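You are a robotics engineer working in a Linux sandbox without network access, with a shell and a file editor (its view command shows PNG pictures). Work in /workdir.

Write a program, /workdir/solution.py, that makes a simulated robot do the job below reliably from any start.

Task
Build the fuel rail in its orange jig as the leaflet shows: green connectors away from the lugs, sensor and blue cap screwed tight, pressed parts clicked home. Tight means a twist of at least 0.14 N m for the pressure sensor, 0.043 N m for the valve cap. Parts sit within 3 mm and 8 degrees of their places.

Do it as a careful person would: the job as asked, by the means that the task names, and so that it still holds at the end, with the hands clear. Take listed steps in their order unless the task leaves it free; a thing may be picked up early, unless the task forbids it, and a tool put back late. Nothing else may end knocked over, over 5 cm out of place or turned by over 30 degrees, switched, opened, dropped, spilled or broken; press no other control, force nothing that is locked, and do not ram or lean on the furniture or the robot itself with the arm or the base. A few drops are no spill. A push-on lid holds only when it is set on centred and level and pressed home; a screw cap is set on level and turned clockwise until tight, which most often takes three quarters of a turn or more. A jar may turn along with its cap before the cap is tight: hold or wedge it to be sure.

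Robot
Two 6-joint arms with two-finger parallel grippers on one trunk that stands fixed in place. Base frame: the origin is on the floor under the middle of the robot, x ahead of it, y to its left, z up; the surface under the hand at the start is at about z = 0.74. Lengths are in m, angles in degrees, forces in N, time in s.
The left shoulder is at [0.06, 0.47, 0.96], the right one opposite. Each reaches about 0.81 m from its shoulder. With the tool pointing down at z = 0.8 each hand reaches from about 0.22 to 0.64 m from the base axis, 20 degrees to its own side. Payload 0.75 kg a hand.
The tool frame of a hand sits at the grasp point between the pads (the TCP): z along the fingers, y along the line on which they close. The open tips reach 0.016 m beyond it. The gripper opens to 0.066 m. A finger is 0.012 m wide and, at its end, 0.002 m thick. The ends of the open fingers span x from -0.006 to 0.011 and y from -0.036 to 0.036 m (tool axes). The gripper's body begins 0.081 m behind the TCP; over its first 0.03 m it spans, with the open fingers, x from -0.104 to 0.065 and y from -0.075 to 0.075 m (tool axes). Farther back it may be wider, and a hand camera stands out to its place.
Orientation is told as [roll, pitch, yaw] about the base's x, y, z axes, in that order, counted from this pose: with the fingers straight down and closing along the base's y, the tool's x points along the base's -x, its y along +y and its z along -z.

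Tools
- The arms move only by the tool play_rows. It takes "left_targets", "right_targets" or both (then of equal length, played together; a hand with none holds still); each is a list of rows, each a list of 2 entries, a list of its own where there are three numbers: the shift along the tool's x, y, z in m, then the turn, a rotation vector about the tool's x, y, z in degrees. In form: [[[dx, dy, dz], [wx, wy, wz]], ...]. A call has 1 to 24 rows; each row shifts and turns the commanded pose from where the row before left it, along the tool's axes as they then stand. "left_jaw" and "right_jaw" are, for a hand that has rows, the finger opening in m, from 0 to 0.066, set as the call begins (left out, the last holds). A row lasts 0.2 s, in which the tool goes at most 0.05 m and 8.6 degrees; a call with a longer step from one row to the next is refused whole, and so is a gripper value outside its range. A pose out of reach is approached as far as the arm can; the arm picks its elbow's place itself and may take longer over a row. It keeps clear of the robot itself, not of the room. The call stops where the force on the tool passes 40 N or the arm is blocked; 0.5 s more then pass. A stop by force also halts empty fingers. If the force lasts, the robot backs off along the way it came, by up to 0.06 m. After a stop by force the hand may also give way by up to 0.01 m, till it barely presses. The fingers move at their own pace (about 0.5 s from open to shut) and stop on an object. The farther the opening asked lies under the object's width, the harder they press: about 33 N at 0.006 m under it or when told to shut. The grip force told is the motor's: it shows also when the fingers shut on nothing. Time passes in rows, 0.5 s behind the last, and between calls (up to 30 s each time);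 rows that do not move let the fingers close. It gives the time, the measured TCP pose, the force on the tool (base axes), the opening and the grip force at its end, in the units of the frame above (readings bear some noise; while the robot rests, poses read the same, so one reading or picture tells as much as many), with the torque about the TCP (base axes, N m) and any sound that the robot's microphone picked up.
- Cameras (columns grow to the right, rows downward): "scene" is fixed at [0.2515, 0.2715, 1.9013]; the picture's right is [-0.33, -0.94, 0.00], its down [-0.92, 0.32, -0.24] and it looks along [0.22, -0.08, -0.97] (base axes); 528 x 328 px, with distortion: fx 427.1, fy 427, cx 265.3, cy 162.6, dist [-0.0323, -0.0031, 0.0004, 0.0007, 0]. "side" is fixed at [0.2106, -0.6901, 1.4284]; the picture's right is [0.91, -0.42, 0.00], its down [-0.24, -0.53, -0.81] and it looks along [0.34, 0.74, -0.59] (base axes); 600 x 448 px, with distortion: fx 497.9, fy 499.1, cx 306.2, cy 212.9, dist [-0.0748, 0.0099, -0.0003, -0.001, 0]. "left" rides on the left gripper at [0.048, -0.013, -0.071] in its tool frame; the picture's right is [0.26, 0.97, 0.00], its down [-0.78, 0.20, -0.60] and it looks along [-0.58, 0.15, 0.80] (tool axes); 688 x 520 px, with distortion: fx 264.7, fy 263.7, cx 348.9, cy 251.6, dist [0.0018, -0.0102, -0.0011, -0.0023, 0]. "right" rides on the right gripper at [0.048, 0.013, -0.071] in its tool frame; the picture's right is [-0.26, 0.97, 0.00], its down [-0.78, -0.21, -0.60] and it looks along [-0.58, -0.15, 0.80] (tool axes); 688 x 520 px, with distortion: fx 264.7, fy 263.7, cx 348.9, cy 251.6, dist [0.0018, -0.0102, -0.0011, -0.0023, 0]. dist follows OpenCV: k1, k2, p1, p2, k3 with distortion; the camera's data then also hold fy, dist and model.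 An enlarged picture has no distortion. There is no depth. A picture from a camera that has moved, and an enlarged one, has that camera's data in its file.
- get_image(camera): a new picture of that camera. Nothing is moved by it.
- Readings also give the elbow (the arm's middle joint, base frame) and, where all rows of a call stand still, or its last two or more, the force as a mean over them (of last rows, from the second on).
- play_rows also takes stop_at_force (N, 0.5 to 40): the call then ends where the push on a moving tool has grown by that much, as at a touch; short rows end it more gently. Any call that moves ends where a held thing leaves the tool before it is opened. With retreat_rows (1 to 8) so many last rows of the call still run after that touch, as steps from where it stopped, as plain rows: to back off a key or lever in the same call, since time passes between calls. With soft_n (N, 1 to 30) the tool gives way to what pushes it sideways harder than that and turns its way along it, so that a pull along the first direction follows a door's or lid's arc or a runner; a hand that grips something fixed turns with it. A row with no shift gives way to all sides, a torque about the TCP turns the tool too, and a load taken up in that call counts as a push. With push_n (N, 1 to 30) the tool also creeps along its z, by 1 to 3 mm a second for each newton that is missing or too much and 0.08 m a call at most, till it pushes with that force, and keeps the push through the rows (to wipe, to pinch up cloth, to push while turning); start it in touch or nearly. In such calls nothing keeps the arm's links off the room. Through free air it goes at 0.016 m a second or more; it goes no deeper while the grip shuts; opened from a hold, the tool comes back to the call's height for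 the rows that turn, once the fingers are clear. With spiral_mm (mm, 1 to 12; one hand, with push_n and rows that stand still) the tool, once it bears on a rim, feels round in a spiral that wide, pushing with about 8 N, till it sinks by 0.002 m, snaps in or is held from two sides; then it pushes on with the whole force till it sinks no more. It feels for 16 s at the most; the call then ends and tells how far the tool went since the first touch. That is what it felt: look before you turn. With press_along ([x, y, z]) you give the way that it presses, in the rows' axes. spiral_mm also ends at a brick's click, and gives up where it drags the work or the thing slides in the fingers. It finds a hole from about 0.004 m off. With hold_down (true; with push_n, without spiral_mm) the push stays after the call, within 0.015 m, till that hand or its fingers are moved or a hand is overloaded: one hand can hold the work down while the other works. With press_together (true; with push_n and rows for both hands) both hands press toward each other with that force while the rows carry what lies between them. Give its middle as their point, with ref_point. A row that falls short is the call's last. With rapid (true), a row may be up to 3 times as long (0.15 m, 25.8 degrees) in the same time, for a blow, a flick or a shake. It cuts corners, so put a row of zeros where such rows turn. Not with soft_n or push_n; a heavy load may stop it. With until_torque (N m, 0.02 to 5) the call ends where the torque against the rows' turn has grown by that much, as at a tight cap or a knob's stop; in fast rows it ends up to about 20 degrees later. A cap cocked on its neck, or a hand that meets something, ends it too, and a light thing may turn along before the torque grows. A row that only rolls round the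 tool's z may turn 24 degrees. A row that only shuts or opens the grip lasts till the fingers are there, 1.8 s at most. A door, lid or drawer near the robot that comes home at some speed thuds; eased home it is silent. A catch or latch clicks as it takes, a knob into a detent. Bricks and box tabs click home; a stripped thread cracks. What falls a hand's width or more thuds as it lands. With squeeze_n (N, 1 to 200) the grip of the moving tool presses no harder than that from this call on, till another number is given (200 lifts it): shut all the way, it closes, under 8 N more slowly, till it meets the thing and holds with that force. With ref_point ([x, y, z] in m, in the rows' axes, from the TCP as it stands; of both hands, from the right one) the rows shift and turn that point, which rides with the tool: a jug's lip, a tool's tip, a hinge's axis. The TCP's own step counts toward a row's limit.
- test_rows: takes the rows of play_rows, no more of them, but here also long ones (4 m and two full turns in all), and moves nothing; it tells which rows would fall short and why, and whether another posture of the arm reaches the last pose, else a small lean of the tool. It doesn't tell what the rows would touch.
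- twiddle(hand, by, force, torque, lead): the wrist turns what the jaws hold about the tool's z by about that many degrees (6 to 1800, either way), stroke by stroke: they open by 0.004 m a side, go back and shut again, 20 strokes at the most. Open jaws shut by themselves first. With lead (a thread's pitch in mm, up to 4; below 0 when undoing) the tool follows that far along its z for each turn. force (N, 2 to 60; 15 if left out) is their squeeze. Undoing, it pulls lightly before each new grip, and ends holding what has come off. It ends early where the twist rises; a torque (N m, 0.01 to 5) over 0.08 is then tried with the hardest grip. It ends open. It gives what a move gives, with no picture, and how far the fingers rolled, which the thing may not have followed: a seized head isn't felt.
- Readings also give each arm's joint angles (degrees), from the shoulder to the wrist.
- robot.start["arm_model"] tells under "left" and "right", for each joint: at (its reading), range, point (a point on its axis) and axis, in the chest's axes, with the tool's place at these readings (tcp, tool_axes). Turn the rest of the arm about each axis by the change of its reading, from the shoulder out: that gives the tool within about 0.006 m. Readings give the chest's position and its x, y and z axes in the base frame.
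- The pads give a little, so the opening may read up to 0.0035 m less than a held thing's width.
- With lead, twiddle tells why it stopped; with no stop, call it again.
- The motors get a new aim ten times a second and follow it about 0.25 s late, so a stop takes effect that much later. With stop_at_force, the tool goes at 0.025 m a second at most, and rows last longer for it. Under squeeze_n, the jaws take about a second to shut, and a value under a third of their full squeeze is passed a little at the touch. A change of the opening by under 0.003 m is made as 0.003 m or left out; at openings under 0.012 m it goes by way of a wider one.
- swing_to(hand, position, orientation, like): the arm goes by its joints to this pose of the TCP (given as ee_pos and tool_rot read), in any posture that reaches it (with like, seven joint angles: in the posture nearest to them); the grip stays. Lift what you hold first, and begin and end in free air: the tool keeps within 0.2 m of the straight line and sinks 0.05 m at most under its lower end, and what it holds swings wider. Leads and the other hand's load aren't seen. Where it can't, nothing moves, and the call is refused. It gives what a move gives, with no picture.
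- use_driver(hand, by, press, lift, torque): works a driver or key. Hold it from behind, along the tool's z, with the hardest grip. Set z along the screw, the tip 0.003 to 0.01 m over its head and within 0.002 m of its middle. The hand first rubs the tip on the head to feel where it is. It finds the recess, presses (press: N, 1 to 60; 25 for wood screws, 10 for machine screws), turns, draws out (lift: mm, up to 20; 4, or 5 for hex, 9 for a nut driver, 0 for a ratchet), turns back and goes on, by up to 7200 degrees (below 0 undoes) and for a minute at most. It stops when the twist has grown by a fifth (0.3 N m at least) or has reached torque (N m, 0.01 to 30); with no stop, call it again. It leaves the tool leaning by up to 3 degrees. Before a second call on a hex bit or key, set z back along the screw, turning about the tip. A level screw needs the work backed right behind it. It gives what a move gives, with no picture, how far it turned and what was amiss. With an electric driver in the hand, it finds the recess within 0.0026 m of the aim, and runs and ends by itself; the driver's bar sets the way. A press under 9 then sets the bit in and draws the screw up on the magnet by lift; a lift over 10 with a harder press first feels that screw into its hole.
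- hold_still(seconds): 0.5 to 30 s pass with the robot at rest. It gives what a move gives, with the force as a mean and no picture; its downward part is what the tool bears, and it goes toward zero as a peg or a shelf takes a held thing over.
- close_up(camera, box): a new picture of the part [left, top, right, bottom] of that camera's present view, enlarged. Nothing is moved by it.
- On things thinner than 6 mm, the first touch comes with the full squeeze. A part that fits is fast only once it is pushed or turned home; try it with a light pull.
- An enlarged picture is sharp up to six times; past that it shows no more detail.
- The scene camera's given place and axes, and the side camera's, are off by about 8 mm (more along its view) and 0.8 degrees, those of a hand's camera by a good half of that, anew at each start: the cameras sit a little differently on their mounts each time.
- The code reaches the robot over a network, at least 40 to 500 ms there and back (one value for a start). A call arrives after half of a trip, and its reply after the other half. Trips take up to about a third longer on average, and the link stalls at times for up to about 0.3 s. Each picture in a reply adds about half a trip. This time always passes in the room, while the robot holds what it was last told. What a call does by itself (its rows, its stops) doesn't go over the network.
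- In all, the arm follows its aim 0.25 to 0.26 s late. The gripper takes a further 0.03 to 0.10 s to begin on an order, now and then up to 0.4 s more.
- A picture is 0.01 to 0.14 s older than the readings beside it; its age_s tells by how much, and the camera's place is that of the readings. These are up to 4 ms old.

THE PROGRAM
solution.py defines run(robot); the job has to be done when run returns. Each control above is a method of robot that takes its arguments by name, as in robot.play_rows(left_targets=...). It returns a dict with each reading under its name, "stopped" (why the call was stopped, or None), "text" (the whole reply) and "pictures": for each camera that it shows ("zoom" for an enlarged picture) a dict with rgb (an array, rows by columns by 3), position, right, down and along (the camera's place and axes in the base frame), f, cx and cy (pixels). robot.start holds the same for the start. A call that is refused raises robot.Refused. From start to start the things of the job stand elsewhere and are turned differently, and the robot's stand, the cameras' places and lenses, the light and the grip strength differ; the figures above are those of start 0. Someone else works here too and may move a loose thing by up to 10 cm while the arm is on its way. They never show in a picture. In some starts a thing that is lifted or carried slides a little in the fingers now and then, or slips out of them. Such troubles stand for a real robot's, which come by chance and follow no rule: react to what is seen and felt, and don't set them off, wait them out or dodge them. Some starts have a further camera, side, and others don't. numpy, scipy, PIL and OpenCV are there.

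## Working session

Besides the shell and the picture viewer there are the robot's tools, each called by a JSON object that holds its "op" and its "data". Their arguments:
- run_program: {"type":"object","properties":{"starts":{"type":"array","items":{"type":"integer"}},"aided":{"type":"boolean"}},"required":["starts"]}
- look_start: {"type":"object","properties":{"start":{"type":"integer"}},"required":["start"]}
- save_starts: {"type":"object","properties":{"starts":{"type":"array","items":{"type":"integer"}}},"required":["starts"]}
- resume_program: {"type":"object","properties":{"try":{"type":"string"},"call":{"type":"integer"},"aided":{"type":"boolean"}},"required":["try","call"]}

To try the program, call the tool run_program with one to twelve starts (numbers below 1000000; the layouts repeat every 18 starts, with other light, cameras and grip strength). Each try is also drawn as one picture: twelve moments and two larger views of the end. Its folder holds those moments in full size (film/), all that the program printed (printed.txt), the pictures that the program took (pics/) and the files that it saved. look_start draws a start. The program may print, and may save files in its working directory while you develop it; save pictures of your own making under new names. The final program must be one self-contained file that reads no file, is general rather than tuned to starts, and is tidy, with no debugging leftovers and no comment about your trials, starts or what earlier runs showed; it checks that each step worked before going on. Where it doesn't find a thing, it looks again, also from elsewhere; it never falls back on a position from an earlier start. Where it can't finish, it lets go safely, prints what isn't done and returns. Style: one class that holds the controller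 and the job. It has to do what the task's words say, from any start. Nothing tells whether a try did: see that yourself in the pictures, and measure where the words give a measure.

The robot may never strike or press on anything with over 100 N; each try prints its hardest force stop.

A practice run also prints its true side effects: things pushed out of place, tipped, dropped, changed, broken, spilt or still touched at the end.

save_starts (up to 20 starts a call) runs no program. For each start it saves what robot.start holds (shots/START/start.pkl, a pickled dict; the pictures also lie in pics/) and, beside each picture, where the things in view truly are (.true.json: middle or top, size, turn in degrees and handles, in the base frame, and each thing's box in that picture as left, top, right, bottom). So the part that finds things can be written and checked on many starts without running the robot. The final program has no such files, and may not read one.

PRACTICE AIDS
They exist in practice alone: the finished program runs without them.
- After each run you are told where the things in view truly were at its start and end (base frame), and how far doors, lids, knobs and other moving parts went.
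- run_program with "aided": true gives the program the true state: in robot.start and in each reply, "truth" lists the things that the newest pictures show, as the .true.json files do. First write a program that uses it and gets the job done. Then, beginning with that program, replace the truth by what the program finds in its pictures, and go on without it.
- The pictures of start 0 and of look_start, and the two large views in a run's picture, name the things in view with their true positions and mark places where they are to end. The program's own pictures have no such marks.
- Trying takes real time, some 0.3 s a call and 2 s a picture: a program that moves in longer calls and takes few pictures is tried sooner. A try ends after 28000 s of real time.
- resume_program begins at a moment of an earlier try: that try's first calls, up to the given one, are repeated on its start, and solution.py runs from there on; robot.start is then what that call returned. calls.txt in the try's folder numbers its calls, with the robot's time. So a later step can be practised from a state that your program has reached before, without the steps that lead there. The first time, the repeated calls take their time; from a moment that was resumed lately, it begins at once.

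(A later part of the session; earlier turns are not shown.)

```bash
cd /workdir; ls runs | tail -15; wc -l src/*.py; cat src/h_fit.py
```

```text
061_start154
061_start155
061_start156
062_start157
062_start158
062_start159
062_start160
062_start161
062_start162
062_start166
062_start167
062_start168
062_start170
062_start171
062_start172
   177 src/a_base.py
   349 src/b_shapes.py
   303 src/c_vision.py
   461 src/d_control.py
    62 src/e_setup.py
   250 src/f_find.py
   259 src/g_handle.py
   486 src/h_fit.py
  2347 total

    # ------------------------------------------------------------ fitting

    @staticmethod
    def target(step):
        """The pose that the hand has to bring a step's part to."""
        return step.seat if step.cant is None else step.seat @ step.cant

    def seat_poses(self, arm, step):
        """The tool poses at which the held part is in its seat, and the effort of each."""
        part, grasps = arm.held, grasps_of(arm.held.kind)
        poses = self.target(step) @ (SPINS[:1] if part.kind in KEYED else SPINS) @ inverse(part.in_hand)
        lean = np.arctan2(-part.in_hand[0, 2], -part.in_hand[2, 2])
        drawback = grasps.drawbacks[part.grasp] + self.askew(part.kind, lean)
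        costs = self.over_a_stroke(part.kind, self.delivery_effort(arm, poses))
        return poses, costs + (drawback if grasps.ends[part.grasp] == TOP else np.inf)

    @staticmethod
    def host_doubt(step):
        """How far the thing that takes a part may be from its drawn place."""
        shape, host = step.host
        to_middle = adjoint(shift(*-shape.middle) @ inverse(host) @ step.seat)
        return to_middle @ scatter((0.8, 0.8, 0.3), 2.0 if shape is DRAWINGS['injector'] else 0.3) @ to_middle.T

    def around(self, step):
        """All that may hide some of a step's host."""
        return [(shape, pose) for shape, pose in self.fixed + self.blockers()
                if not (shape is step.host[0] and np.allclose(pose, step.host[1], atol=3))]

    def take_aim(self, arm, step):
        """Holds the part just over its seat and looks at both; gives the seat's pose as this arm has to reckon it."""
        part, (poses, costs) = arm.held, self.seat_poses(arm, step)
        seat = poses[np.argmin(costs + 0.1 * abs(self.joints(arm, poses)[0] - arm.q).max(1))] @ part.in_hand
        shape, host = step.host
        on_host, above = inverse(host) @ seat, shift(y=2.0 * (part.kind == 'bush'), z=step.depth + 9)
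        if not self.travel(arm, above @ seat @ inverse(part.in_hand)):
            over_seat = np.linalg.norm((self.pose(arm) @ part.in_hand - seat)[:2, 3]) < 20
            return seat if self.slipped(arm) and over_seat else None
        for _ in range(3):
            before = part.in_hand
            view = self.picture(arm, np.vstack([self.framing(part, self.pose(arm) @ before, 8),
                                                self.framing(part, seat, 14)]), 1.0 if part.kind == 'rail' else 2.5)
            if self.slipped(arm):
                break
            if not self.examine_held(arm, view):
                return self.set_down(arm)
            if apart(before, part.in_hand, 10, 10):
                return None
            pose = view.pose @ inverse(arm.camera) @ part.in_hand
            if part.kind != 'rail':
                fit = self.follow(view, shape, host, self.host_doubt(step), self.around(step) + [(part.drawing, pose)])
                seat = frame(seat[:3, :3], (fit.pose @ on_host)[:3, 3]) if fit.merit > LIKELY else seat
            miss = difference(above @ seat, pose)
            if np.linalg.norm(miss[:2]) < 3 and np.linalg.norm(miss[3:]) < 3 * DEG:
                break
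            self.move(arm, above @ seat @ inverse(part.in_hand), 8)
        return seat

    def miss(self, arm, goal, point):
        """How far a point of the tool frame is from where it would be with the tool at the goal."""
        return carried(self.pose(arm), point) - carried(goal, point)

    def bear(self, arm, goal, point, force):
        """Pushes down at a point of the tool frame with about this force, along the line that leads to the goal."""
        q, lower = self.joints(arm, shift(z=self.miss(arm, goal, point)[2] - np.array([0, 3])) @ goal)[0]
        way = np.sign(lower - arm.q) * (abs(lower - arm.q) > 0.05 * DEG)
        self.send(arm, [q - self.lag(arm, q, way) + self.yielding(arm, q, (0, 0, -force), point)] * 3)

    def hover(self, arm, goal, point, tolerance):
        """Comes down to a pose, again if need be, till a point is over its aim: the joints' friction scatters it."""
        for attempt in range(8):
            self.drive(arm, self.straight(arm, shift(z=7) @ goal, goal, 2.4), True)
            miss = np.linalg.norm(self.miss(arm, goal, point) * (1, 1, 0.2))
            if miss < tolerance * (1 + attempt / 6) or self.slipped(arm):
                break
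            self.move(arm, shift(z=7) @ goal)

    def push(self, arm, goal, point, depth, most, low_enough=-4.0):
        """Feeds down the last stretch to the goal with a rising force, till it clicks; gives the height left."""
        force, self.clicked = 3.0, False
        if self.miss(arm, goal, point)[2] > depth + 2:
            self.hover(arm, shift(z=depth + 2) @ goal, point, 1.1)
        height = self.miss(arm, goal, point)[2]
        while force <= (most if height < depth - RIM else min(most, 11)) and height > (-4 if most > 9 else -1.5):
            if self.clicked or self.slipped(arm) or height < low_enough:
                break
            self.bear(arm, goal, point, force)
            before, height = height, self.miss(arm, goal, point)[2]
            force += 0 if before - height > 1 else 2 if force < 9 else 3
        self.anchor(arm)
        return height

    def spin_path(self, arm, pose, start, end):
        """The joint path that turns the held part, at this pose, about its axis from one angle to another."""
        angles = np.linspace(start, end, int(abs(end - start) / (7.6 * DEG)) + 2)[1:]
        return list(self.joints(arm, pose @ turn('z', angles) @ inverse(arm.held.in_hand))[0])

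    def stroke(self, arm, pose, start, end, push=0.0):
        """Turns the hand clockwise about the part's axis; gives the torque, in N m, that the wrist reads at the end."""
        self.send(arm, self.aims(arm, self.spin_path(arm, pose, start, end), push)[0])
        return -arm.told[:3, 2] @ self.reading[arm.name + '_torque']

    def spin_range(self, arm, seat):
        """The angles between which the arm can turn the held part with ease, half a turn apart at most."""
        angles = np.arange(-12, 13) * 15 * DEG
        costs = self.delivery_effort(arm, seat @ turn('z', angles) @ inverse(arm.held.in_hand))
        _, low, high = min((costs[i:j + 1].max() - 0.3 * (j - i) + 0.02 * i, i, j)
                           for i in range(13) for j in range(max(12, i + 3), i + 13))
        return angles[high], angles[low]

    def screw(self, arm, step, seat, height):
        """Turns the held part by more than its thread's length, and on till the fingers slip on it; tells if tight."""
        part, opening = arm.held, grasps_of(arm.held.kind).openings[arm.held.grasp]
        (high, low), pitch = self.spin_range(arm, seat), PITCHES[part.kind] / (2 * np.pi)
        pose, slips = shift(z=height) @ seat, 0
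        self.stroke(arm, pose, 0, low, push=3)
        self.anchor(arm)
        self.grip(arm, opening)
        self.drive(arm, self.spin_path(arm, pose, low, low + 30 * DEG))
        idle = [self.stroke(arm, pose, low + angle * DEG, low + (angle - 10) * DEG) for angle in (30, 20, 10)]
        for height in np.arange(height + pitch * (2 * low - high), -3.5, pitch * (low - high)):
            pose, arm.jaw = shift(z=max(height, 0.5)) @ seat, opening
            self.anchor(arm)
            self.drive(arm, [arm.q] * 3 + self.spin_path(arm, pose, low, high))
            self.grip(arm, 0.0)
            twist = self.stroke(arm, pose, high, low)
            idle += [twist] * int(height > 0.5)
            slips = slips + 1 if twist - np.median(idle) > SLIP_TWIST and not self.slipped(arm) else 0
            if slips >= 2 and height < -1.3:
                start = min(high, low + 90 * DEG)
                return part.kind == 'valve cap' or self.tighten(arm, seat, start, low, np.median(idle))
        return False

    def tighten(self, arm, seat, start, end, idle):
        """Takes the sensor by its hexagon and turns it in small steps till the twist is well over what is asked."""
        in_hand = arm.held.in_hand
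        pose = shift(z=HEXAGON_HEIGHT - carried(inverse(in_hand), (PAD_X, 0, BITES[0][0]))[2]) @ seat
        self.anchor(arm)
        self.grip(arm, HEXAGON_OPENING)
        self.drive(arm, self.spin_path(arm, seat, end, start))
        self.move(arm, pose @ turn('z', start) @ inverse(in_hand), 4, True)
        self.grip(arm, 0.0)
        angles = np.arange(start, end, -2.5 * DEG)
        tight = any(self.stroke(arm, pose, a, b) - idle > SENSOR_TWIST for a, b in zip(angles, angles[1:]))
        self.grip(arm, HEXAGON_OPENING)
        return tight

    @staticmethod
    def snags(step):
        """Poses near which a part may stick on its way in: cocked in a hole's mouth or on a nozzle, or too high."""
        height, middle, tilts = COCKINGS.get(step.kind, (0, 0, ()))
        cocked = [shift(z=height) @ spin @ turn('y', tilt * DEG) @ shift(z=-middle)
                  for tilt in tilts for spin in SPINS[::3]]
        return step.seat @ np.array([*cocked, *shift(z=np.arange(5, step.depth, 5))])

    def inspect(self, arm, step):
        """Looks at the part that was left in a seat; gives its fit, measured against its host."""
        part, (shape, host) = step.part, step.host
        view = self.picture(arm, self.framing(part, part.pose, 14), 1.5 if part.kind == 'rail' else 3)
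        base = self.follow(view, shape, host, self.host_doubt(step), self.around(step))
        error = base.pose @ inverse(host) if base.merit > LIKELY else np.eye(4)
        to_middle, best = adjoint(shift(z=5 - part.drawing.middle[2])), Record(merit=-1.0)
        for poses, lean in ((np.array([part.pose, step.seat]), 1.0), (self.snags(step), 6.0)):
            spin = 1.0 if part.kind in KEYED else 15.0
            doubt = to_middle @ scatter((0.6, 0.6, 1.5), (lean, lean, spin)) @ to_middle.T
            fit = self.follow(view, part.drawing, error @ poses, doubt, self.fixed + self.blockers(part))
            best = fit if fit.merit > best.merit + 0.05 else best
            if best.merit > PLAIN or part.kind == 'rail':
                break
        best.pose = inverse(error) @ best.pose
        return best

    @staticmethod
    def twist(step):
        """How far a keyed part is turned in its seat."""
        return abs(difference(step.seat, step.part.pose)[5]) * (step.kind in KEYED)

    def check(self, arm, step, home):
        """Decides from a look at it whether a step is done, or its part is to be pressed again, or has gone astray."""
        part = step.part
        fits = [self.inspect(arm, step)] if self.covered(part, self.pose(arm) @ arm.camera) < 0.3 else []
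        while len(fits) < 3 and not any(fit.merit > SURE for fit in fits):
            fits.append(self.inspect(self.look_at(part), step))
        fit = max(fits, key=lambda option: option.merit)
        part.pose = fit.pose if fit.merit > LIKELY else part.pose
        offset, lean = (part.pose - step.seat)[:3, 3], slant(part.pose)
        astray = np.linalg.norm(offset[:2]) > 5.5 or lean > (30 if part.kind == 'ring' else 45) * DEG
        if fit.merit <= LIKELY and not home:
            step.part = None
            self.look_for(part)
        elif np.linalg.norm(offset) < 2.2 and max(lean, self.twist(step)) < (1.5 if part.kind == 'rail' else 7) * DEG:
            step.done = home or part.kind in LAID
        elif part.kind == 'rail' or astray:
            step.part = None
        if step.done and part.kind in KEYED:
            part.pose = step.seat

    def reclaim(self, step):
        """Looks whether a part that has gone missing sits in this step's seat."""
        missing = [part for part in self.loose(step.kind) if part.pose is None]
        if missing and not step.part and not any(arm.held for arm in self.arms):
            part = step.part = missing[0]
            part.pose = step.seat
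            fit = self.inspect(self.look_at(part), step)
            step.part, part.pose = (part, fit.pose) if fit.merit > PLAIN and part.kind != 'rail' else (None, None)

    def fit(self, arm, step, seat):
        """Lays, presses or screws the held part into its seat, and checks it; one that won't go in is kept in hand."""
        part, depth = arm.held, step.depth - (self.target(step) - step.seat)[2, 3]
        most = PUSHES.get(part.kind, 30) if step.cant is None else 5
        height = self.push(arm, seat @ inverse(part.in_hand), part.in_hand[:3, 3], depth, most,
                           RING_RELEASE if part.kind == 'ring' else -4)
        home = self.clicked
        if self.slipped(arm):
            height = 0.0
        elif not home and height > depth - ENTRIES.get(part.kind, RIM):
            self.move(arm, shift(z=10) @ self.pose(arm), 5)
            return
        elif part.kind in PITCHES:
            home = self.screw(arm, step, seat, height)
            self.anchor(arm)
        step.part, part.pose = part, shift(z=0 if home else max(height, 0)) @ step.seat @ turn('z', heading(seat))
        self.let_go(arm, 50 if part.kind in ('rail', 'sensor') else 35)
        self.check(arm, step, home)

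    def plan_touch(self, part, start, end, way=None):
        """The arm, its first pose and its fingertip for a stroke between two points, pushing down or a level way."""
        count = 4000
        poses, sides = hand_turns(self.rng, count, 35), self.rng.choice((-1, 1), count)
        tips = np.c_[PAD_X + np.clip(-40 * poses[:, 2, 0], -4, 4), sides * (OPEN / 2 + 1), np.full(count, TIP)]
        inward = -sides[:, None] * poses[:, :3, 1]
        if way is None:
            awry = 8 * abs(inward[:, 2])
        else:
            tips[:, :2] = np.c_[np.full(count, PAD_X), sides * OPEN / 2]
            awry = 25 * (1 - unit(inward * (1, 1, 0)) @ way) + 20 * np.maximum(-inward[:, 2], 0)
        poses[:, :3, 3] = start - (poses[:, :3, :3] @ tips[:, :, None])[:, :, 0]
        costs = np.array([self.effort(arm, shift(*end - start) @ poses, (OPEN, OPEN), part) + awry +
                          np.minimum(self.effort(arm, poses, (OPEN, OPEN), part), 10) / 2 +
                          0.3 * abs(self.joints(arm, poses)[0] - arm.q).max(1) for arm in self.arms])
        index, k = np.unravel_index(costs.argmin(), costs.shape)
        self.arms[index].jaw = OPEN
        return self.arms[index] if costs.min() < np.inf else None, poses[k], tips[k]

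    def stand_up(self, step):
        """Nudges the head of a bush that stands cocked in the mouth of its hole, so that it drops in."""
        part, (radius, height) = step.part, BUSH_HEAD
        outward = unit(part.pose[:3, 2] * (1, 1, 0))
        end = step.seat[:3, 3] + radius * outward + (0, 0, height)
        start = end + (4 + 20 * np.sin(slant(part.pose))) * outward + (0, 0, 2.5)
        arm, pose, _ = self.plan_touch(part, start, end, -outward)
        if arm and self.travel(arm, pose @ shift(z=-25)):
            self.move(arm, pose, 4, True)
            self.move(arm, shift(*end - start) @ pose, 2)
            self.move(arm, pose @ shift(z=-35), 10)
            self.check(arm, step, False)

    def press(self, step):
        """Presses a part that stands loose in its seat home with one fingertip; a ring is pressed on its high side."""
        part = step.part
        spot = np.r_[8 * unit(part.pose[2, :2]) * (part.kind == 'ring'), part.drawing.corners[:, 2].max()]
        start, end = carried(part.pose, spot), carried(step.seat @ turn('z', heading(part.pose)), spot)
        arm, touch, tip = self.plan_touch(part, start, end)
        if arm and self.travel(arm, shift(z=15) @ touch):
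            self.move(arm, shift(z=1) @ touch, 3, True)
            self.bear(arm, touch, tip, 4)
            self.push(arm, shift(*end - start) @ touch, tip, step.depth + 10, PUSHES.get(part.kind, 33))
            self.move(arm, self.pose(arm) @ shift(z=-35), 12)
            self.check(arm, step, self.clicked)

    # ------------------------------------------------------------ the job

    def loose(self, kind=None):
        return [part for part in self.parts if kind in (None, part.kind) and
                not any(step.part is part for step in self.steps)]

    def last_step(self, part):
        """The number of the last step that may need this part."""
        return max(k for k, step in enumerate(self.steps) if step.kind == part.kind)

    def room_at(self, part, offset=(0, 0, 0)):
        """The least effort of gripping a part where it lies, or beside that place."""
        grasps = grasps_of(part.kind)
        poses = shift(*offset) @ part.pose @ inverse(grasps.poses)
        return min((self.effort(arm, poses, grasps.spans, part) + grasps.drawbacks).min() for arm in self.arms)

    def set_down(self, arm):
        """Empties a hand onto the table."""
        for _ in range(3):
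            if self.still_holds(arm):
                self.put_down(arm, self.fitting_efforts(arm.held, self.steps[self.last_step(arm.held)].seat))
        if self.still_holds(arm):
            self.lower(arm)

    def set_aside(self, part):
        """Takes a part to a free place on the table; tells whether it could be picked up."""
        for _ in range(3):
            arm = self.pick(part, self.fitting_efforts(part, self.steps[self.last_step(part)].seat))
            if arm:
                self.set_down(arm)
                return True
        return False

    def in_the_way(self, part):
        """Whether a part lies in the way of the work, or would be hard to get at by the time it's needed."""
        if part.pose is None or part.kind == 'rail' or (abs(part.pose[:2, 3]) > (330, 170)).any():
            return False
        points = carried(part.pose, part.drawing.skin)
        cover, effort = self.heights(points, 5, part), self.room_at(part)
        with self.as_built([step for step in self.steps[:self.last_step(part)] if not step.done]):
            return (self.heights(points, 5, part) > cover).any() or self.room_at(part) > effort + SETTING

    def make_way(self):
        """Empties the hands and sets aside what is in the way, again where it has slipped out too soon."""
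        for arm in self.arms:
            self.set_down(arm)
        for part in self.loose():
            for _ in range(4):
                if not (self.in_the_way(part) and self.set_aside(part)):
                    break

    def shoving_efforts(self, arm, poses, part, way):
        """The effort of strokes that start at these poses, and how far each of them is from being possible."""
        hulls, tips = [carried(part.pose, hull) for hull in part.drawing.hulls], fingers(0)[fingers(0)[:, 2] > -8]
        stages = [shift(*gone * way) @ poses for gone in (0, STROKE / 2, STROKE)]
        costs = np.array([self.effort(arm, stage, (0, 0), part) for stage in stages])
        gaps, bites = [np.hstack([distance_from(hulls, tips @ np.swapaxes(some[:, :3, :3], 1, 2) + some[:, None, :3, 3])
                                  .min(1) for some in np.array_split(stage, 3)]) for stage in stages[:2]]
        faults = 20 * np.isinf(costs).sum(0) + 8 * np.maximum([1.5 - gaps, bites + 2], 0).sum(0)
        for stage in stages:
            faults += 30 * ~self.joints(arm, stage)[1] + np.maximum(2 - self.headroom(stage, HAND_SKIN, 6, part), 0)
        levers = (poses @ shift(PAD_X, 0, TIP))[:, :3, 3] - carried(part.pose, part.drawing.middle)
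        return costs.max(0) + np.linalg.norm(np.cross(levers, way), axis=1) / 2.5 + np.maximum(bites + 4, 0), faults

    def plan_shove(self, part, way):
        """The effort, the arm and the first pose of a stroke of the shut fingers that moves a part this way."""
        points, count = carried(part.pose, part.drawing.skin), 40000
        sunk = [(self.heights(points + gone * way, 0, part) > points[:, 2] + 1).mean() for gone in (0, 8, 20)]
        starts, options = hand_turns(self.rng, count, 52), [(np.inf, None, None)]
        starts[:, :3, 3] = self.rng.choice(points, count) - self.rng.uniform(4, 14, (count, 1)) * way - \
            starts[:, :3, :3] @ (PAD_X, 0, TIP)
        for arm in self.arms if max(sunk) < sunk[0] + 0.04 else ():
            poses, inward = starts, way @ unit(self.shoulder(arm) - points.mean(0))
            for _ in range(10):
                poses = poses[self.joints(arm, poses)[1] & (slant(poses) > 128 * DEG) & (poses[:, 2, 3] > 0)][:1500]
                if len(poses) < 20:
                    break
                costs, faults = self.shoving_efforts(arm, poses, part, way)
                options += [(costs[k] - 3 * inward, arm, poses[k]) for k in np.flatnonzero(faults == 0)]
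                if np.sum(faults == 0) > 10:
                    break
                best = poses[np.argsort(faults)[:20]]
                poses = np.vstack([best, [pose @ nudge(self.rng.normal(0, JITTER)) for pose in best.repeat(15, 0)]])
        return min(options, key=lambda option: option[0])

    def shove(self, part):
        """Pushes a part that no hand can grip a little way along the table; tells whether there was a way to."""
        options, room = [], self.room_at(part)
        for way in SPINS[::2, :3, 0]:
            rooms = np.array([self.room_at(part, gone * way) for gone in (20, 45)])
            cost, arm, start = self.plan_shove(part, way) if rooms.min() <= room - 0.5 else (np.inf, None, None)
            if cost < np.inf:
                options.append((cost + np.minimum(rooms, 15) @ (0.7, 0.5) + self.rng.uniform(0, 1.5), way, arm, start))
        if not options:
            return False
        (_, way, arm, start), before = min(options, key=lambda option: option[0]), part.pose
        arm.jaw = OPEN
        self.travel(arm, self.standoff(arm, start, part))
        if self.examine(arm, part):
            start, arm.jaw = shift(*(part.pose - before)[:2, 3]) @ start, 0.0
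            if self.travel(arm, shift(z=30) @ start) and self.move(arm, start, 6, True):
                self.move(arm, shift(*STROKE * way) @ start, 3)
                self.move(arm, shift(z=40) @ self.pose(arm), 12)
                part.pose = shift(*(STROKE - 8) * way) @ part.pose
            self.grip(arm, OPEN)
        self.look_for(part)
        return True

    def free(self, part):
        """Makes room for the fingers at a part by moving a neighbour, or else the part; tells whether it moved any."""
        allowance, points = 20 * (part.kind == 'rail'), carried(part.pose, part.drawing.skin)
        if self.room_at(part) > 15 + allowance:
            self.map_clutter(self.scan(points.mean(0) * (1, 1, 0), 100))
            self.examine(self.look_at(part), part)
        tightness = self.room_at(part) - allowance
        gaps = [(distance_from([carried(other.pose, hull) for hull in other.drawing.hulls], points).min(), other)
                for other in self.loose() if other is not part and other.pose is not None and other.kind != 'rail']
        for gap, other in sorted(gaps, key=lambda pair: pair[0]):
            if tightness > 6.5 and gap < 30 and self.room_at(other) < 8:
                self.set_aside(other)
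                return True
        return tightness > 15 and self.shove(part)

    def fetch(self, step):
        """Gets a part for a step into a hand that can fit it; gives that arm."""
        searches = meetings = 0
        for _ in range(14):
            arm = next((arm for arm in self.arms if self.still_holds(arm)), None)
            known = [part for part in self.loose(step.kind) if part.pose is not None]
            fitting = self.fitting_efforts(self.loose(step.kind)[0], self.target(step))
            if arm:
                own = self.seat_poses(arm, step)[1].min()
                if own < fitting.min() + SETTING + 1:
                    return arm
                meetings += 1
                by_foot = grasps_of(step.kind).ends[arm.held.grasp] == FOOT
                meeting = self.plan_meeting(arm, fitting) if by_foot and meetings % 4 else None
                if meeting and meeting.cost < np.inf and meeting.fitting < fitting.min() + SETTING + 2:
                    self.hand_over(arm, meeting)
                elif not self.put_down(arm, fitting):
                    if own < np.inf:
                        return arm
                    self.set_down(arm)
            elif len(known) < len(self.loose(step.kind)) and searches < (1 if known else 3):
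                searches += 1
                self.survey()
            elif known:
                efforts = [self.picking_efforts(part, part.pose, fitting).min() for part in known]
                self.pick(known[np.argmin(np.minimum(efforts, self.rng.uniform(40, 50, len(known))))], fitting)
        return None

    def plan_cant(self, step):
        """Where no hand can bring a bush in upright, it is stood aslant in the mouth of its hole; gives that slant."""
        part = self.loose(step.kind)[0]
        best, least = None, self.fitting_efforts(part, step.seat).min()
        for tilt, towards in product((8, 14, 20, 26) if step.kind == 'bush' else (), range(0, 181, 15)):
            cant, drawback = shift(z=7.8) @ turn('z', towards * DEG) @ turn('y', tilt * DEG) @ shift(z=-4), 4 + tilt / 5
            if least > drawback:
                cost = drawback + self.fitting_efforts(part, step.seat @ cant).min()
                best, least = (cant, cost) if cost < least else (best, least)
        return best

    def refit(self, step):
        """Grips a part again that stands in its seat but isn't home, and fits it anew; a keyed one is drawn out."""
        part, seat = step.part, step.part.pose.copy()
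        arm = self.take(part, self.fitting_efforts(part, step.seat))
        step.part = part if part.pose is not None and np.allclose(part.pose[:2, 3], seat[:2, 3], atol=3) else None
        if arm and part.kind in KEYED:
            self.move(arm, shift(z=step.depth + 9) @ self.pose(arm), 5)
        elif arm:
            seat = self.pose(arm) @ part.in_hand
            self.fit(arm, step, shift(*seat[:2, 3], step.seat[2, 3]) @ turn('z', heading(seat)))

    def perform(self, step):
        """Carries out one step, in several attempts if need be; tells whether it is done."""
        self.make_way()
        step.cant = self.plan_cant(step)
        for attempt in range(1, 13):
            if attempt % 4 == 0:
                self.make_way()
            self.reclaim(step)
            if step.part and (step.kind in PITCHES or attempt % 4 == 0 or self.twist(step) > 4 * DEG):
                self.refit(step)
            elif step.part and step.kind == 'bush' and slant(step.part.pose) > 12 * DEG:
                self.stand_up(step)
            elif step.part:
                self.press(step)
            else:
                arm = self.fetch(step)
                if arm is None:
                    break
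                seat = self.take_aim(arm, step)
                if seat is not None:
                    self.fit(arm, step, seat)
            if step.done:
                break
        return step.done

    def run(self):
        try:
            if self.get_ready():
                for _ in range(2):
                    if any(part.pose is None for part in self.parts):
                        self.survey()
                all(self.perform(step) for step in self.steps)
        except self.troubles as trouble:
            print('The work is broken off:', trouble)
        for action, arm in product((self.set_down, self.park), self.arms):
            with suppress(*self.troubles):
                action(arm)
        missing = [step.kind for step in self.steps if not step.done]
        print('Not done: ' + ', '.join(missing) + '.' if missing else 'The fuel rail is built.')


def run(robot):
    FuelRailJob(robot).run()
```

```bash
cd /workdir; cat src/g_handle.py
```

```text
    # ------------------------------------------------------------ choosing grasps

    def effort(self, arm, poses, spans, part):
        """How awkward and how tight tool poses are, with the fingers shut and open as far as their spans tell."""
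        lean, (q, usable) = np.pi - slant(poses), self.joints(arm, poses)
        usable &= lean < 52 * DEG
        stretched = (shoulder_load(q, part.weight) > SHOULDER_LIFTS) * (1 + np.maximum(q[:, 1] / DEG - 48, 0) ** 2 / 25)
        strained = np.maximum(strain(q), strain(self.joints(arm, shift(z=25) @ poses)[0]))
        cost, spans = np.where(usable, 2 * lean + strained + stretched, np.inf), np.broadcast_to(spans, (len(q), 2))
        for setback in arm.setbacks:
            cost += 4 * ((abs(poses - setback)[:, :3] @ (25, 25, 25, 1)).max(1) < 15)
        for shut, wide in np.unique(spans[usable], axis=0):
            rows = (spans == (shut, wide)).all(1)
            for opening, give in ((wide, 2.8), (shut, 1.5)):
                rows &= np.isfinite(cost)
                room = self.headroom(poses[rows], fingers(opening), 1, part)
                cost[rows] += np.where(room < -give, np.inf, (room < 0.8) * (3 - room))
            rows &= np.isfinite(cost)
            for margin, price in ((3, 1.5), (6, 0.4)):
                cost[rows] += price * (self.headroom(poses[rows], fingers(wide), margin, part) < 0.8)
            room = self.headroom(poses[rows], HAND_SKIN, 6, part)
            cost[rows] += np.where(room < 2, np.inf, np.maximum(25 - room, 0) / 25 + np.maximum(8 - room, 0))
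        return cost

    def delivery_effort(self, arm, poses):
        """The effort of taking what the arm holds to these tool poses."""
        cost = self.effort(arm, poses, grasps_of(arm.held.kind).spans[arm.held.grasp], arm.held)
        return np.where(arm.pinned & (self.joints(arm, poses)[0][:, 1] < arm.q[1]), np.inf, cost)

    @staticmethod
    def askew(kind, leans):
        """The drawback of fitting a part whose axis leans against the hand's; leaning one way, it hides its seat."""
        awry = leans / DEG - 3
        return 0.0 if kind == 'rail' else np.where(abs(awry - 5) < 35, (awry / np.where(awry > 0, 12, 9)) ** 2, np.inf)

    @staticmethod
    def over_a_stroke(kind, costs):
        """From the efforts at each spin, the worst in the quarter turn that a screwed part has to make from there."""
        return np.max([np.roll(costs, k, -1) for k in range(7)], axis=0) if kind in PITCHES else costs

    def fitting_efforts(self, part, seat):
        """For each arm and grasp, the effort of fitting the part with it."""
        grasps = grasps_of(part.kind)
        drawbacks = np.where(grasps.ends == TOP, grasps.drawbacks + self.askew(part.kind, grasps.leans), np.inf)
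        costs, rows = np.array([drawbacks, drawbacks]), np.isfinite(drawbacks)
        for arm, cost in zip(self.arms, costs):
            cost[rows] += self.effort(arm, seat @ inverse(grasps.poses[rows]), grasps.spans[rows], part)
            if part.kind not in KEYED:
                spun = self.over_a_stroke(part.kind, cost.reshape(-1, len(SPINS)))
                cost[:] = np.repeat(spun.min(1), len(SPINS))
        return costs

    def picking_efforts(self, part, pose, fitting, detour=SETTING):
        """For each arm and grasp, the effort of picking the part up at a pose and of all that has to follow."""
        grasps, costs = grasps_of(part.kind), []
        poses, stands = pose @ inverse(grasps.poses), (part.kind not in LYING) & (abs(grasps.leans) < 41 * DEG)
        for arm, own, other in zip(self.arms, fitting, fitting[::-1]):
            handing = np.where((grasps.ends == FOOT) & (abs(grasps.leans) > 55 * DEG), HANDING + other.min(), np.inf)
            setting = detour + np.where(stands | (part.kind == 'rail'), 0, HANDING) + fitting.min()
            onward = np.min([own, handing, setting], axis=0)
            costs.append(self.effort(arm, poses, grasps.spans, part) + grasps.drawbacks + onward)
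        return np.array(costs)

    def plan_meeting(self, giver, fitting):
        """The other arm's best grasp on what the giver holds, its effort, and where the giver should hold it out."""
        part, taker, best = giver.held, self.other(giver), Record(cost=np.inf)
        grasps, costs = grasps_of(part.kind), fitting[self.arms.index(taker)].copy()
        takes, rows = part.in_hand @ inverse(grasps.poses), np.argsort(costs)[:150]
        for opening in np.unique(grasps.openings[rows]):
            same = rows[grasps.openings[rows] == opening]
            points = np.vstack([fingers(opening), fingers(opening - 9), HAND_SKIN[::2]])
            points = points @ np.swapaxes(takes[same, :3, :3], 1, 2) + takes[same, None, :3, 3]
            gaps = distance_from(hand_hulls(giver.opening + 3), points).min(1)
            costs[same] += np.where(gaps > 1.5, 4 / np.maximum(gaps, 1.5), np.inf)
        spots = carried(self.base, self.rng.uniform((290, -90, 80), (460, 90, 190), (4000, 3)) + (0, 0, TABLE_HEIGHT))
        poses = shift(*spots.T) @ hand_turns(self.rng, 4000, 80)
        for grasp in rows[np.argsort(costs[rows])[:8]]:
            cost, hands = costs[grasp] + spots[:, 2] / 150, ((giver, poses), (taker, poses @ takes[grasp]))
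            for arm, options in hands:
                q, usable = self.joints(arm, options)
                cost = cost + np.where(usable, strain(q) + 0.3 * (np.pi - slant(options)) ** 4, np.inf)
            for k in np.argsort(cost)[:20]:
                if cost[k] < best.cost and all(self.headroom(options[k], self.riders(arm), 30) > 25 and
                                               self.headroom(options[k] @ shift(z=-130), HAND_SKIN, 5) > 0
                                               for arm, options in hands):
                    best = Record(cost=cost[k], grasp=grasp, pose=poses[k], fitting=costs[grasp])
        return best

    def rests_for(self, part):
        """The turns in which a held part is best set down: steady, with the fingers side by side over the table."""
        tilts = {'rail': (0,), 'ring': (0, 45, 135)}.get(part.kind, (0, 90, 180))
        spins = {'rail': 360, 'injector': 180, 'sensor': 60}.get(part.kind, 15)
        rests = np.array([turn('y', tilt * DEG) @ turn('z', spin * DEG) for tilt in tilts
                          for spin in range(0, 360, spins)])
        rests[:, 2, 3] = 0.3 - (part.drawing.corners @ rests[:, 2, :3].T).min(0)
        hands = rests @ inverse(part.in_hand)
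        tips = (fingers(grasps_of(part.kind).openings[part.grasp]) @ hands[:, 2, :3].T + hands[:, 2, 3]).min(0)
        drops = np.maximum(1.5 - tips, 0)
        awry = abs(hands[:, 2, 1]) + drops / 8 + 9 * (np.pi - slant(hands) > 52 * DEG) + \
            (part.kind in LYING) * abs(rests[:, 2, 2]) - (part.kind == 'ring') * rests[:, 2, 2]
        return (shift(z=drops) @ rests)[awry < awry.min() + 0.1]

    def plan_setting(self, arm, fitting):
        """A free place on the table for what the arm holds, from which it is best taken further."""
        part, rests, count = arm.held, self.rests_for(arm.held), 40000
        spots = np.c_[self.rng.uniform(240, 700, count), self.rng.normal(0, 260, count), np.zeros(count)]
        poses = shift(*(carried(self.base, spots) * (1, 1, 0)).T) @ turn('z', self.rng.uniform(0, 2 * np.pi, count)) @ \
            rests[self.rng.integers(len(rests), size=count)]
        q, free = self.joints(arm, poses @ inverse(part.in_hand))
        free &= (strain(q) < 4) & (q[:, 1] > (arm.q[1] if arm.pinned else -np.pi))
        gap, verge = (12, 15) if part.kind == 'rail' else (22, 70)
        with self.as_built(self.steps[:self.last_step(part)]):
            for point in part.drawing.skin[::3]:
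                spots = poses[free, :3, :3] @ point + poses[free, :3, 3]
                free[free] = (self.heights(spots, gap) == 0) & self.on_bench(spots, verge)
            poses, swings = poses[free][:2000], abs(q - arm.q).max(1)[free][:2000]
            costs = self.delivery_effort(arm, poses @ inverse(part.in_hand)) / 2 + swings
            rows = []
            for taker in self.arms:
                beyond = np.maximum(np.linalg.norm(poses[:, :2, 3] - self.shoulder(taker)[:2], axis=1) - 500, 0)
                order = np.argsort(costs + beyond / 30 + self.rng.uniform(0, 1.2, len(costs)))
                rows += [k for k in order[:20] if np.isfinite(costs[k])]
            rows.sort(key=lambda k: costs[k] + self.picking_efforts(part, poses[k], fitting, 3 * SETTING).min())
        return next((pose for pose in poses[rows] if self.overloaded(arm, arm.q) or
                     self.route(arm, shift(z=20) @ pose @ inverse(part.in_hand))[1] < 8), None)

    # ------------------------------------------------------------ handling

    def slipped(self, arm):
        """Whether the fingers have shut on nothing where they should hold a part."""
        return arm.held is not None and arm.opening < grasps_of(arm.held.kind).widths[arm.held.grasp] - 6

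    def standoff(self, arm, pose, part):
        """A pose back along the tool's axis, with room for the hand, from which the camera sees the work."""
        poses = pose @ shift(z=-np.arange(50, 130, 10))
        return poses[np.argmax(self.headroom(poses, self.riders(arm), 5, part) > 6)]

    def close_on(self, arm, part, grasp, pose):
        """Comes in along the tool's axis and shuts the fingers on a part; gives its pose in the hand, if gripped."""
        grasps = grasps_of(part.kind)
        arm.jaw, planned, depth = grasps.openings[grasp], grasps.poses[grasp], grasps.depths[grasp]
        goal, spot, long = pose @ inverse(planned), np.array([PAD_X, 0, depth]), part.kind == 'rail'
        aim, overlap = goal @ shift(z=2.5 * long), max(TIP - depth, 2.0)
        for back in (30, 12):
            near = aim @ shift(z=-back)
            self.drive(arm, self.straight(arm, self.pose(arm), near, 20) + self.straight(arm, near, aim, 6), True)
            miss = carried(inverse(self.pose(arm)) @ goal, spot) - spot
            if miss[2] > 7 or (miss[2] < overlap / 2 and (long or np.hypot(miss[0], miss[2]) < 1.6)):
                break
            aim = aim @ shift(*miss)
        if np.linalg.norm(miss) < 7 and miss[2] < overlap + 0.5:
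            self.grip(arm, 0.0, squeeze_n=SQUEEZES.get(part.kind, 200))
            if -6 < arm.opening - grasps.widths[grasp] < 2.5:
                return shift(*miss * (1, 0, 1)) @ planned
        arm.setbacks.append(goal)
        self.grip(arm, grasps.openings[grasp])
        self.move(arm, self.pose(arm) @ shift(z=-40), 12)
        return None

    def let_go(self, arm, back=40):
        """Opens the fingers and draws them back along their axis."""
        part, arm.held, arm.pinned = arm.held, None, False
        self.grip(arm, max(grasps_of(part.kind).openings[part.grasp], arm.jaw))
        self.move(arm, self.pose(arm) @ shift(z=-back), 12)

    def take(self, part, fitting):
        """Grips a part with the grasp that suits what follows, after a close look at it; gives the arm that has it."""
        grasps, arm = grasps_of(part.kind), None
        for _ in range(4):
            costs, poses = self.picking_efforts(part, part.pose, fitting), part.pose @ inverse(grasps.poses)
            if arm:
                swings = np.arccos(np.clip(((poses[:, :3, :3] * self.pose(arm)[:3, :3]).sum((1, 2)) - 1) / 2, -1, 1))
                costs += 0.7
                costs[self.arms.index(arm)] += np.minimum(swings, 0.7) - 0.7
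            index, grasp = np.unravel_index(costs.argmin(), costs.shape)
            if np.isinf(costs.min()):
                return None
            if arm is self.arms[index] and swings[grasp] < 0.7:
                break
            arm = self.arms[index]
            arm.jaw = min(grasps.openings[grasp] + 20, OPEN)
            self.travel(arm, self.standoff(arm, poses[grasp], part))
            if not self.examine(arm, part):
                arm.setbacks.append(poses[grasp])
                self.look_for(part)
                return None
        in_hand = self.close_on(arm, part, grasp, part.pose)
        if in_hand is None:
            return None
        arm.held, part.in_hand, part.grasp, part.pose = part, in_hand, grasp, None
        return arm

    def pick(self, part, fitting):
        """Takes a part and lifts it, after making room at it if need be; gives the arm that has it."""
        for _ in range(5):
            if part.pose is None or not self.free(part):
                break
        arm = None if part.pose is None else self.take(part, fitting)
        if arm:
            self.move(arm, shift(z=30) @ self.pose(arm), 8)
        return arm

    def still_holds(self, arm):
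        """Tells whether the part is still in the hand; one that has slipped out is looked for."""
        if self.slipped(arm):
            part = arm.held
            part.pose = self.pose(arm) @ part.in_hand
            self.let_go(arm)
            self.look_for(part)
        return arm.held is not None

    def put_down(self, arm, fitting):
        """Sets the held part on a free place of the table; tells whether there was one."""
        part = arm.held
        for _ in range(3):
            pose, before = self.plan_setting(arm, fitting), part.in_hand
            if pose is None or not self.travel(arm, shift(z=20) @ pose @ inverse(before)):
                return pose is not None
            seen = self.examine_held(arm, self.picture(arm, self.framing(part, self.pose(arm) @ before, 12), 3))
            if not apart(before, part.in_hand, 10, 8):
                break
        self.move(arm, pose @ inverse(part.in_hand), 4, True)
        part.pose = shift(z=0.3 - carried(pose, part.drawing.corners)[:, 2].min()) @ pose
        self.let_go(arm)
        if not seen or abs(np.sin(2 * slant(pose))) > 0.5:
            self.look_for(part)
        return True

    def lower(self, arm):
        """Lowers the held part onto whatever is under it, and lets it go there."""
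        part = arm.held
        self.move(arm, shift(z=1 - self.headroom(self.pose(arm), self.riders(arm), 1)) @ self.pose(arm), 4)
        part.pose = self.pose(arm) @ part.in_hand
        self.let_go(arm)
        self.look_for(part)

    def hand_over(self, giver, meeting):
        """The giver holds the part out by its foot, and the other hand takes it by its top."""
        part, taker = giver.held, self.other(giver)
        grasps = grasps_of(part.kind)
        if not self.travel(giver, meeting.pose):
            return
        pose = self.pose(giver) @ part.in_hand
        goal, taker.jaw = pose @ inverse(grasps.poses[meeting.grasp]), min(grasps.openings[meeting.grasp] + 20, OPEN)
        self.travel(taker, goal @ shift(z=-130), alone=False)
        self.move(taker, goal @ shift(z=-50), 30)
        view, in_hand = self.picture(taker, self.framing(part, pose, 12), 3), None
        tool = self.pose(giver)
        fit = self.follow_held(view, part, tool, 1.0, [(fingertip_drawing(giver.opening), tool)])
        if fit.merit > LIKELY and apart(pose, fit.pose, 10, 12):
            part.in_hand = inverse(tool) @ fit.pose
        elif fit.merit > LIKELY:
            in_hand = self.close_on(taker, part, meeting.grasp, fit.pose)
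        if in_hand is None:
            self.move(taker, goal @ shift(z=-130), 30)
            return
        self.let_go(giver, 110)
        taker.held, part.in_hand, part.grasp = part, in_hand, meeting.grasp
```

```bash
cd /workdir; sed 's/ t=[0-9]* cpu=[0-9]*//' runs/062_start160/log.txt | awk '/#7[0-9][0-9]|#8[0-9][0-9]|#69[0-9]/' | cut -c1-170 | head -90
```

```text
#691   follow injector f0691_90.jpg merit 0.78 [-0.   0.6 -0.1] [ 0.4 -0.6 -1.6]
#691   follow rail f0691_91.jpg merit 0.73 [0.2 0.2 0.2] [ 0.  -0.1 -0.1]
   #704 play_rows: heard: snap
#705   push right at [ 0.8 -0.6 13.1] 3:10.3 3:8.1 3:6.3 3:4.4 3:2.2 3:1.7 5:1.8 7:1.8 9:1.6 12:1.5 15:0.5 CLICK [-0.  -0.1  0.8] open 14.1 q [28. 28. 92.  4. 60. 40.]
#708   follow rail f0708_92.jpg merit 0.72 [0.2 0.3 0. ] [ 0.  -0.1 -0.1]
#708   follow injector f0708_93.jpg merit 0.74 [ 0.  -0.   0.6] [0.2 0.1 0. ]
#708   inspect 0.74 [-0.1  0.1  0.6] lean 0.2 spin 0.0
#708 checkpoint injector DONE
#708 STEP injector [139.5   0. ]
#708 SET ASIDE ring
#708 take ring [-400.2  214.8   -0.5] tilt 0
#711   follow ring f0711_94.jpg merit 0.76 [1.5 1.2 0.5] [ 0.1 -0.  -0.1]
#717   close_on left w 21.0 end 0 lean 35 open 26.7 FAILED q [ 24.  53.  65.   3.  29. -13.]
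#717 take ring [-398.6  216.     0. ] tilt 0
#719   follow ring f0719_95.jpg merit 0.78 [-3.8  0.3  0.4] [0.1 0.  0. ]
#724   close_on left w 21.0 end 0 lean 40 open 20.1 [3.4 1.9] q [ 31.  62.  55. -43.  34.  56.]
#728   follow ring f0728_96.jpg merit 0.57 [-1.7  1.6  1.6] [ 0.2 -0.   0.3]
#732 put down True [ -69.8 -137.7   -0.2]
#732 take injector [-347.8  233.6    9. ] tilt 91
#735   follow injector f0735_97.jpg merit 0.77 [0.6 0.2 1. ] [ 1.8 -1.1 -0.5]
   #739 play_rows: stopped in row 6 (left hand): the force on the tool passed its limit at 40 N (the readings are from after the stop); the commanded pose is now the meas
#742   close_on left w 16.7 end 1 lean -90 open 23.0 FAILED q [ 34.  58.  60. -38.  26. 133.]
#742 take injector [-347.3  234.2    9.3] tilt 90
#745   follow injector f0745_98.jpg merit 0.76 [2.2 1.4 0.5] [ 0.6 -0.4 -5.4]
#751   close_on left w 16.7 end 1 lean 90 open 22.8 FAILED q [ 33.  59.  59. -29.  22. -59.]
#751 take injector [-344.8  239.4    9.6] tilt 90
#754   follow injector f0754_99.jpg merit 0.66 [ 5.6  8.  -0.7] [ -1.1  -0.5 -16. ]
#760 views 4
#761   look_at injector left covered [0. 0.] -> 0.00
#762   follow injector f0762_100.jpg merit 0.64 [ 1.3  0.3 -0.6] [ 0.7 -1.3 -0.7]
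#762 SHOVE injector [-334.8  258.9    7.1] room inf
#762 shoved False (array([-334.8,  258.9,    7.1]), 'room inf')
#762 take injector [-334.8  258.9    7.1] tilt 88
#768 views 4
#769   look_at injector left covered [0. 0.] -> 0.00
#770   follow injector f0770_101.jpg merit 0.74 [ 0.1 -1.2  0.7] [0.2 2.4 2. ]
#770 SHOVE injector [-335.3  256.4    9.5] room inf
#772   follow injector f0772_102.jpg merit 0.78 [ 1.2 -0.1  2.1] [ 0.4 -0.9 -0.2]
#778 LOST injector
#778 survey [-304.71  255.34    0.  ] 101.72942260897123
#784 views 4
#784 surveyed; missing [] rss 330 205
#784 shoved True (array([-347. ,  273. ,    7.2]), 'room inf')
#790 views 4
#791   look_at injector left covered [0. 0.] -> 0.00
#792   follow injector f0792_103.jpg merit 0.77 [-0.  -1.4  0.1] [-0.3  2.5 -1.2]
#792 SHOVE injector [-346.8  272.4    8.8] room inf
#792 shoved False (array([-346.8,  272.4,    8.8]), 'room inf')
#792 take injector [-346.8  272.4    8.8] tilt 90
#798 views 4
#799   look_at injector left covered [0. 0.] -> 0.00
#800   follow injector f0800_104.jpg merit 0.77 [-0.9  0.2  0.3] [-0.4  0.   0.1]
#800 SHOVE injector [-347.8  272.6    9. ] room inf
#800 shoved False (array([-347.8,  272.6,    9. ]), 'room inf')
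#800 take injector [-347.8  272.6    9. ] tilt 90
#806 views 4
#807   look_at injector left covered [0. 0.] -> 0.00
#808   follow injector f0808_105.jpg merit 0.76 [-0.7  0.5  0.7] [ 0.4 -0.3  0.1]
#808 SHOVE injector [-348.5  273.     9.6] room inf
#808 shoved False (array([-348.5,  273. ,    9.6]), 'room inf')
#808 take injector [-348.5  273.     9.6] tilt 90
#814 views 4
#815   look_at injector left covered [0. 0.] -> 0.00
#816   follow injector f0816_106.jpg merit 0.78 [ 0.4 -0.6 -0.6] [-0.3 -0.1 -0.1]
#816 SHOVE injector [-348.   272.4    9. ] room inf
#816 shoved False (array([-348. ,  272.4,    9. ]), 'room inf')
#816 take injector [-348.   272.4    9. ] tilt 90
#822 views 4
#823   look_at injector left covered [0. 0.] -> 0.00
#824   follow injector f0824_107.jpg merit 0.75 [-0.3  0.4  0.3] [ 0.   0.1 -0. ]
#824 SHOVE injector [-348.3  272.8    9.3] room inf
#824 shoved False (array([-348.3,  272.8,    9.3]), 'room inf')
#824 take injector [-348.3  272.8    9.3] tilt 90
#830 views 4
#831   look_at injector left covered [0. 0.] -> 0.00
#832   follow injector f0832_108.jpg merit 0.77 [ 0.9 -0.3 -0.5] [ 0.3  0.3 -0. ]
#832 SHOVE injector [-347.4  272.5    9.1] room inf
#832 shoved False (array([-347.4,  272.5,    9.1]), 'room inf')
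#832 take injector [-347.4  272.5    9.1] tilt 90
#838 views 4
#839   look_at injector left covered [0. 0.] -> 0.00
#840   follow injector f0840_109.jpg merit 0.78 [-0.7  0.1  0.2] [-0.4 -0.2 -0.1]
#840 SHOVE injector [-348.   272.7    9.1] room inf
#840 shoved False (array([-348. ,  272.7,    9.1]), 'room inf')
#840 take injector [-348.   272.7    9.1] tilt 90
#846 views 4
#847   look_at injector left covered [0. 0.] -> 0.00
#848   follow injector f0848_110.jpg merit 0.76 [-0.4  0.   0.4] [ 0.3 -0.1  0.2]
#848 SHOVE injector [-348.5  272.5    9.4] room inf
#848 shoved False (array([-348.5,  272.5,    9.4]), 'room inf')
```

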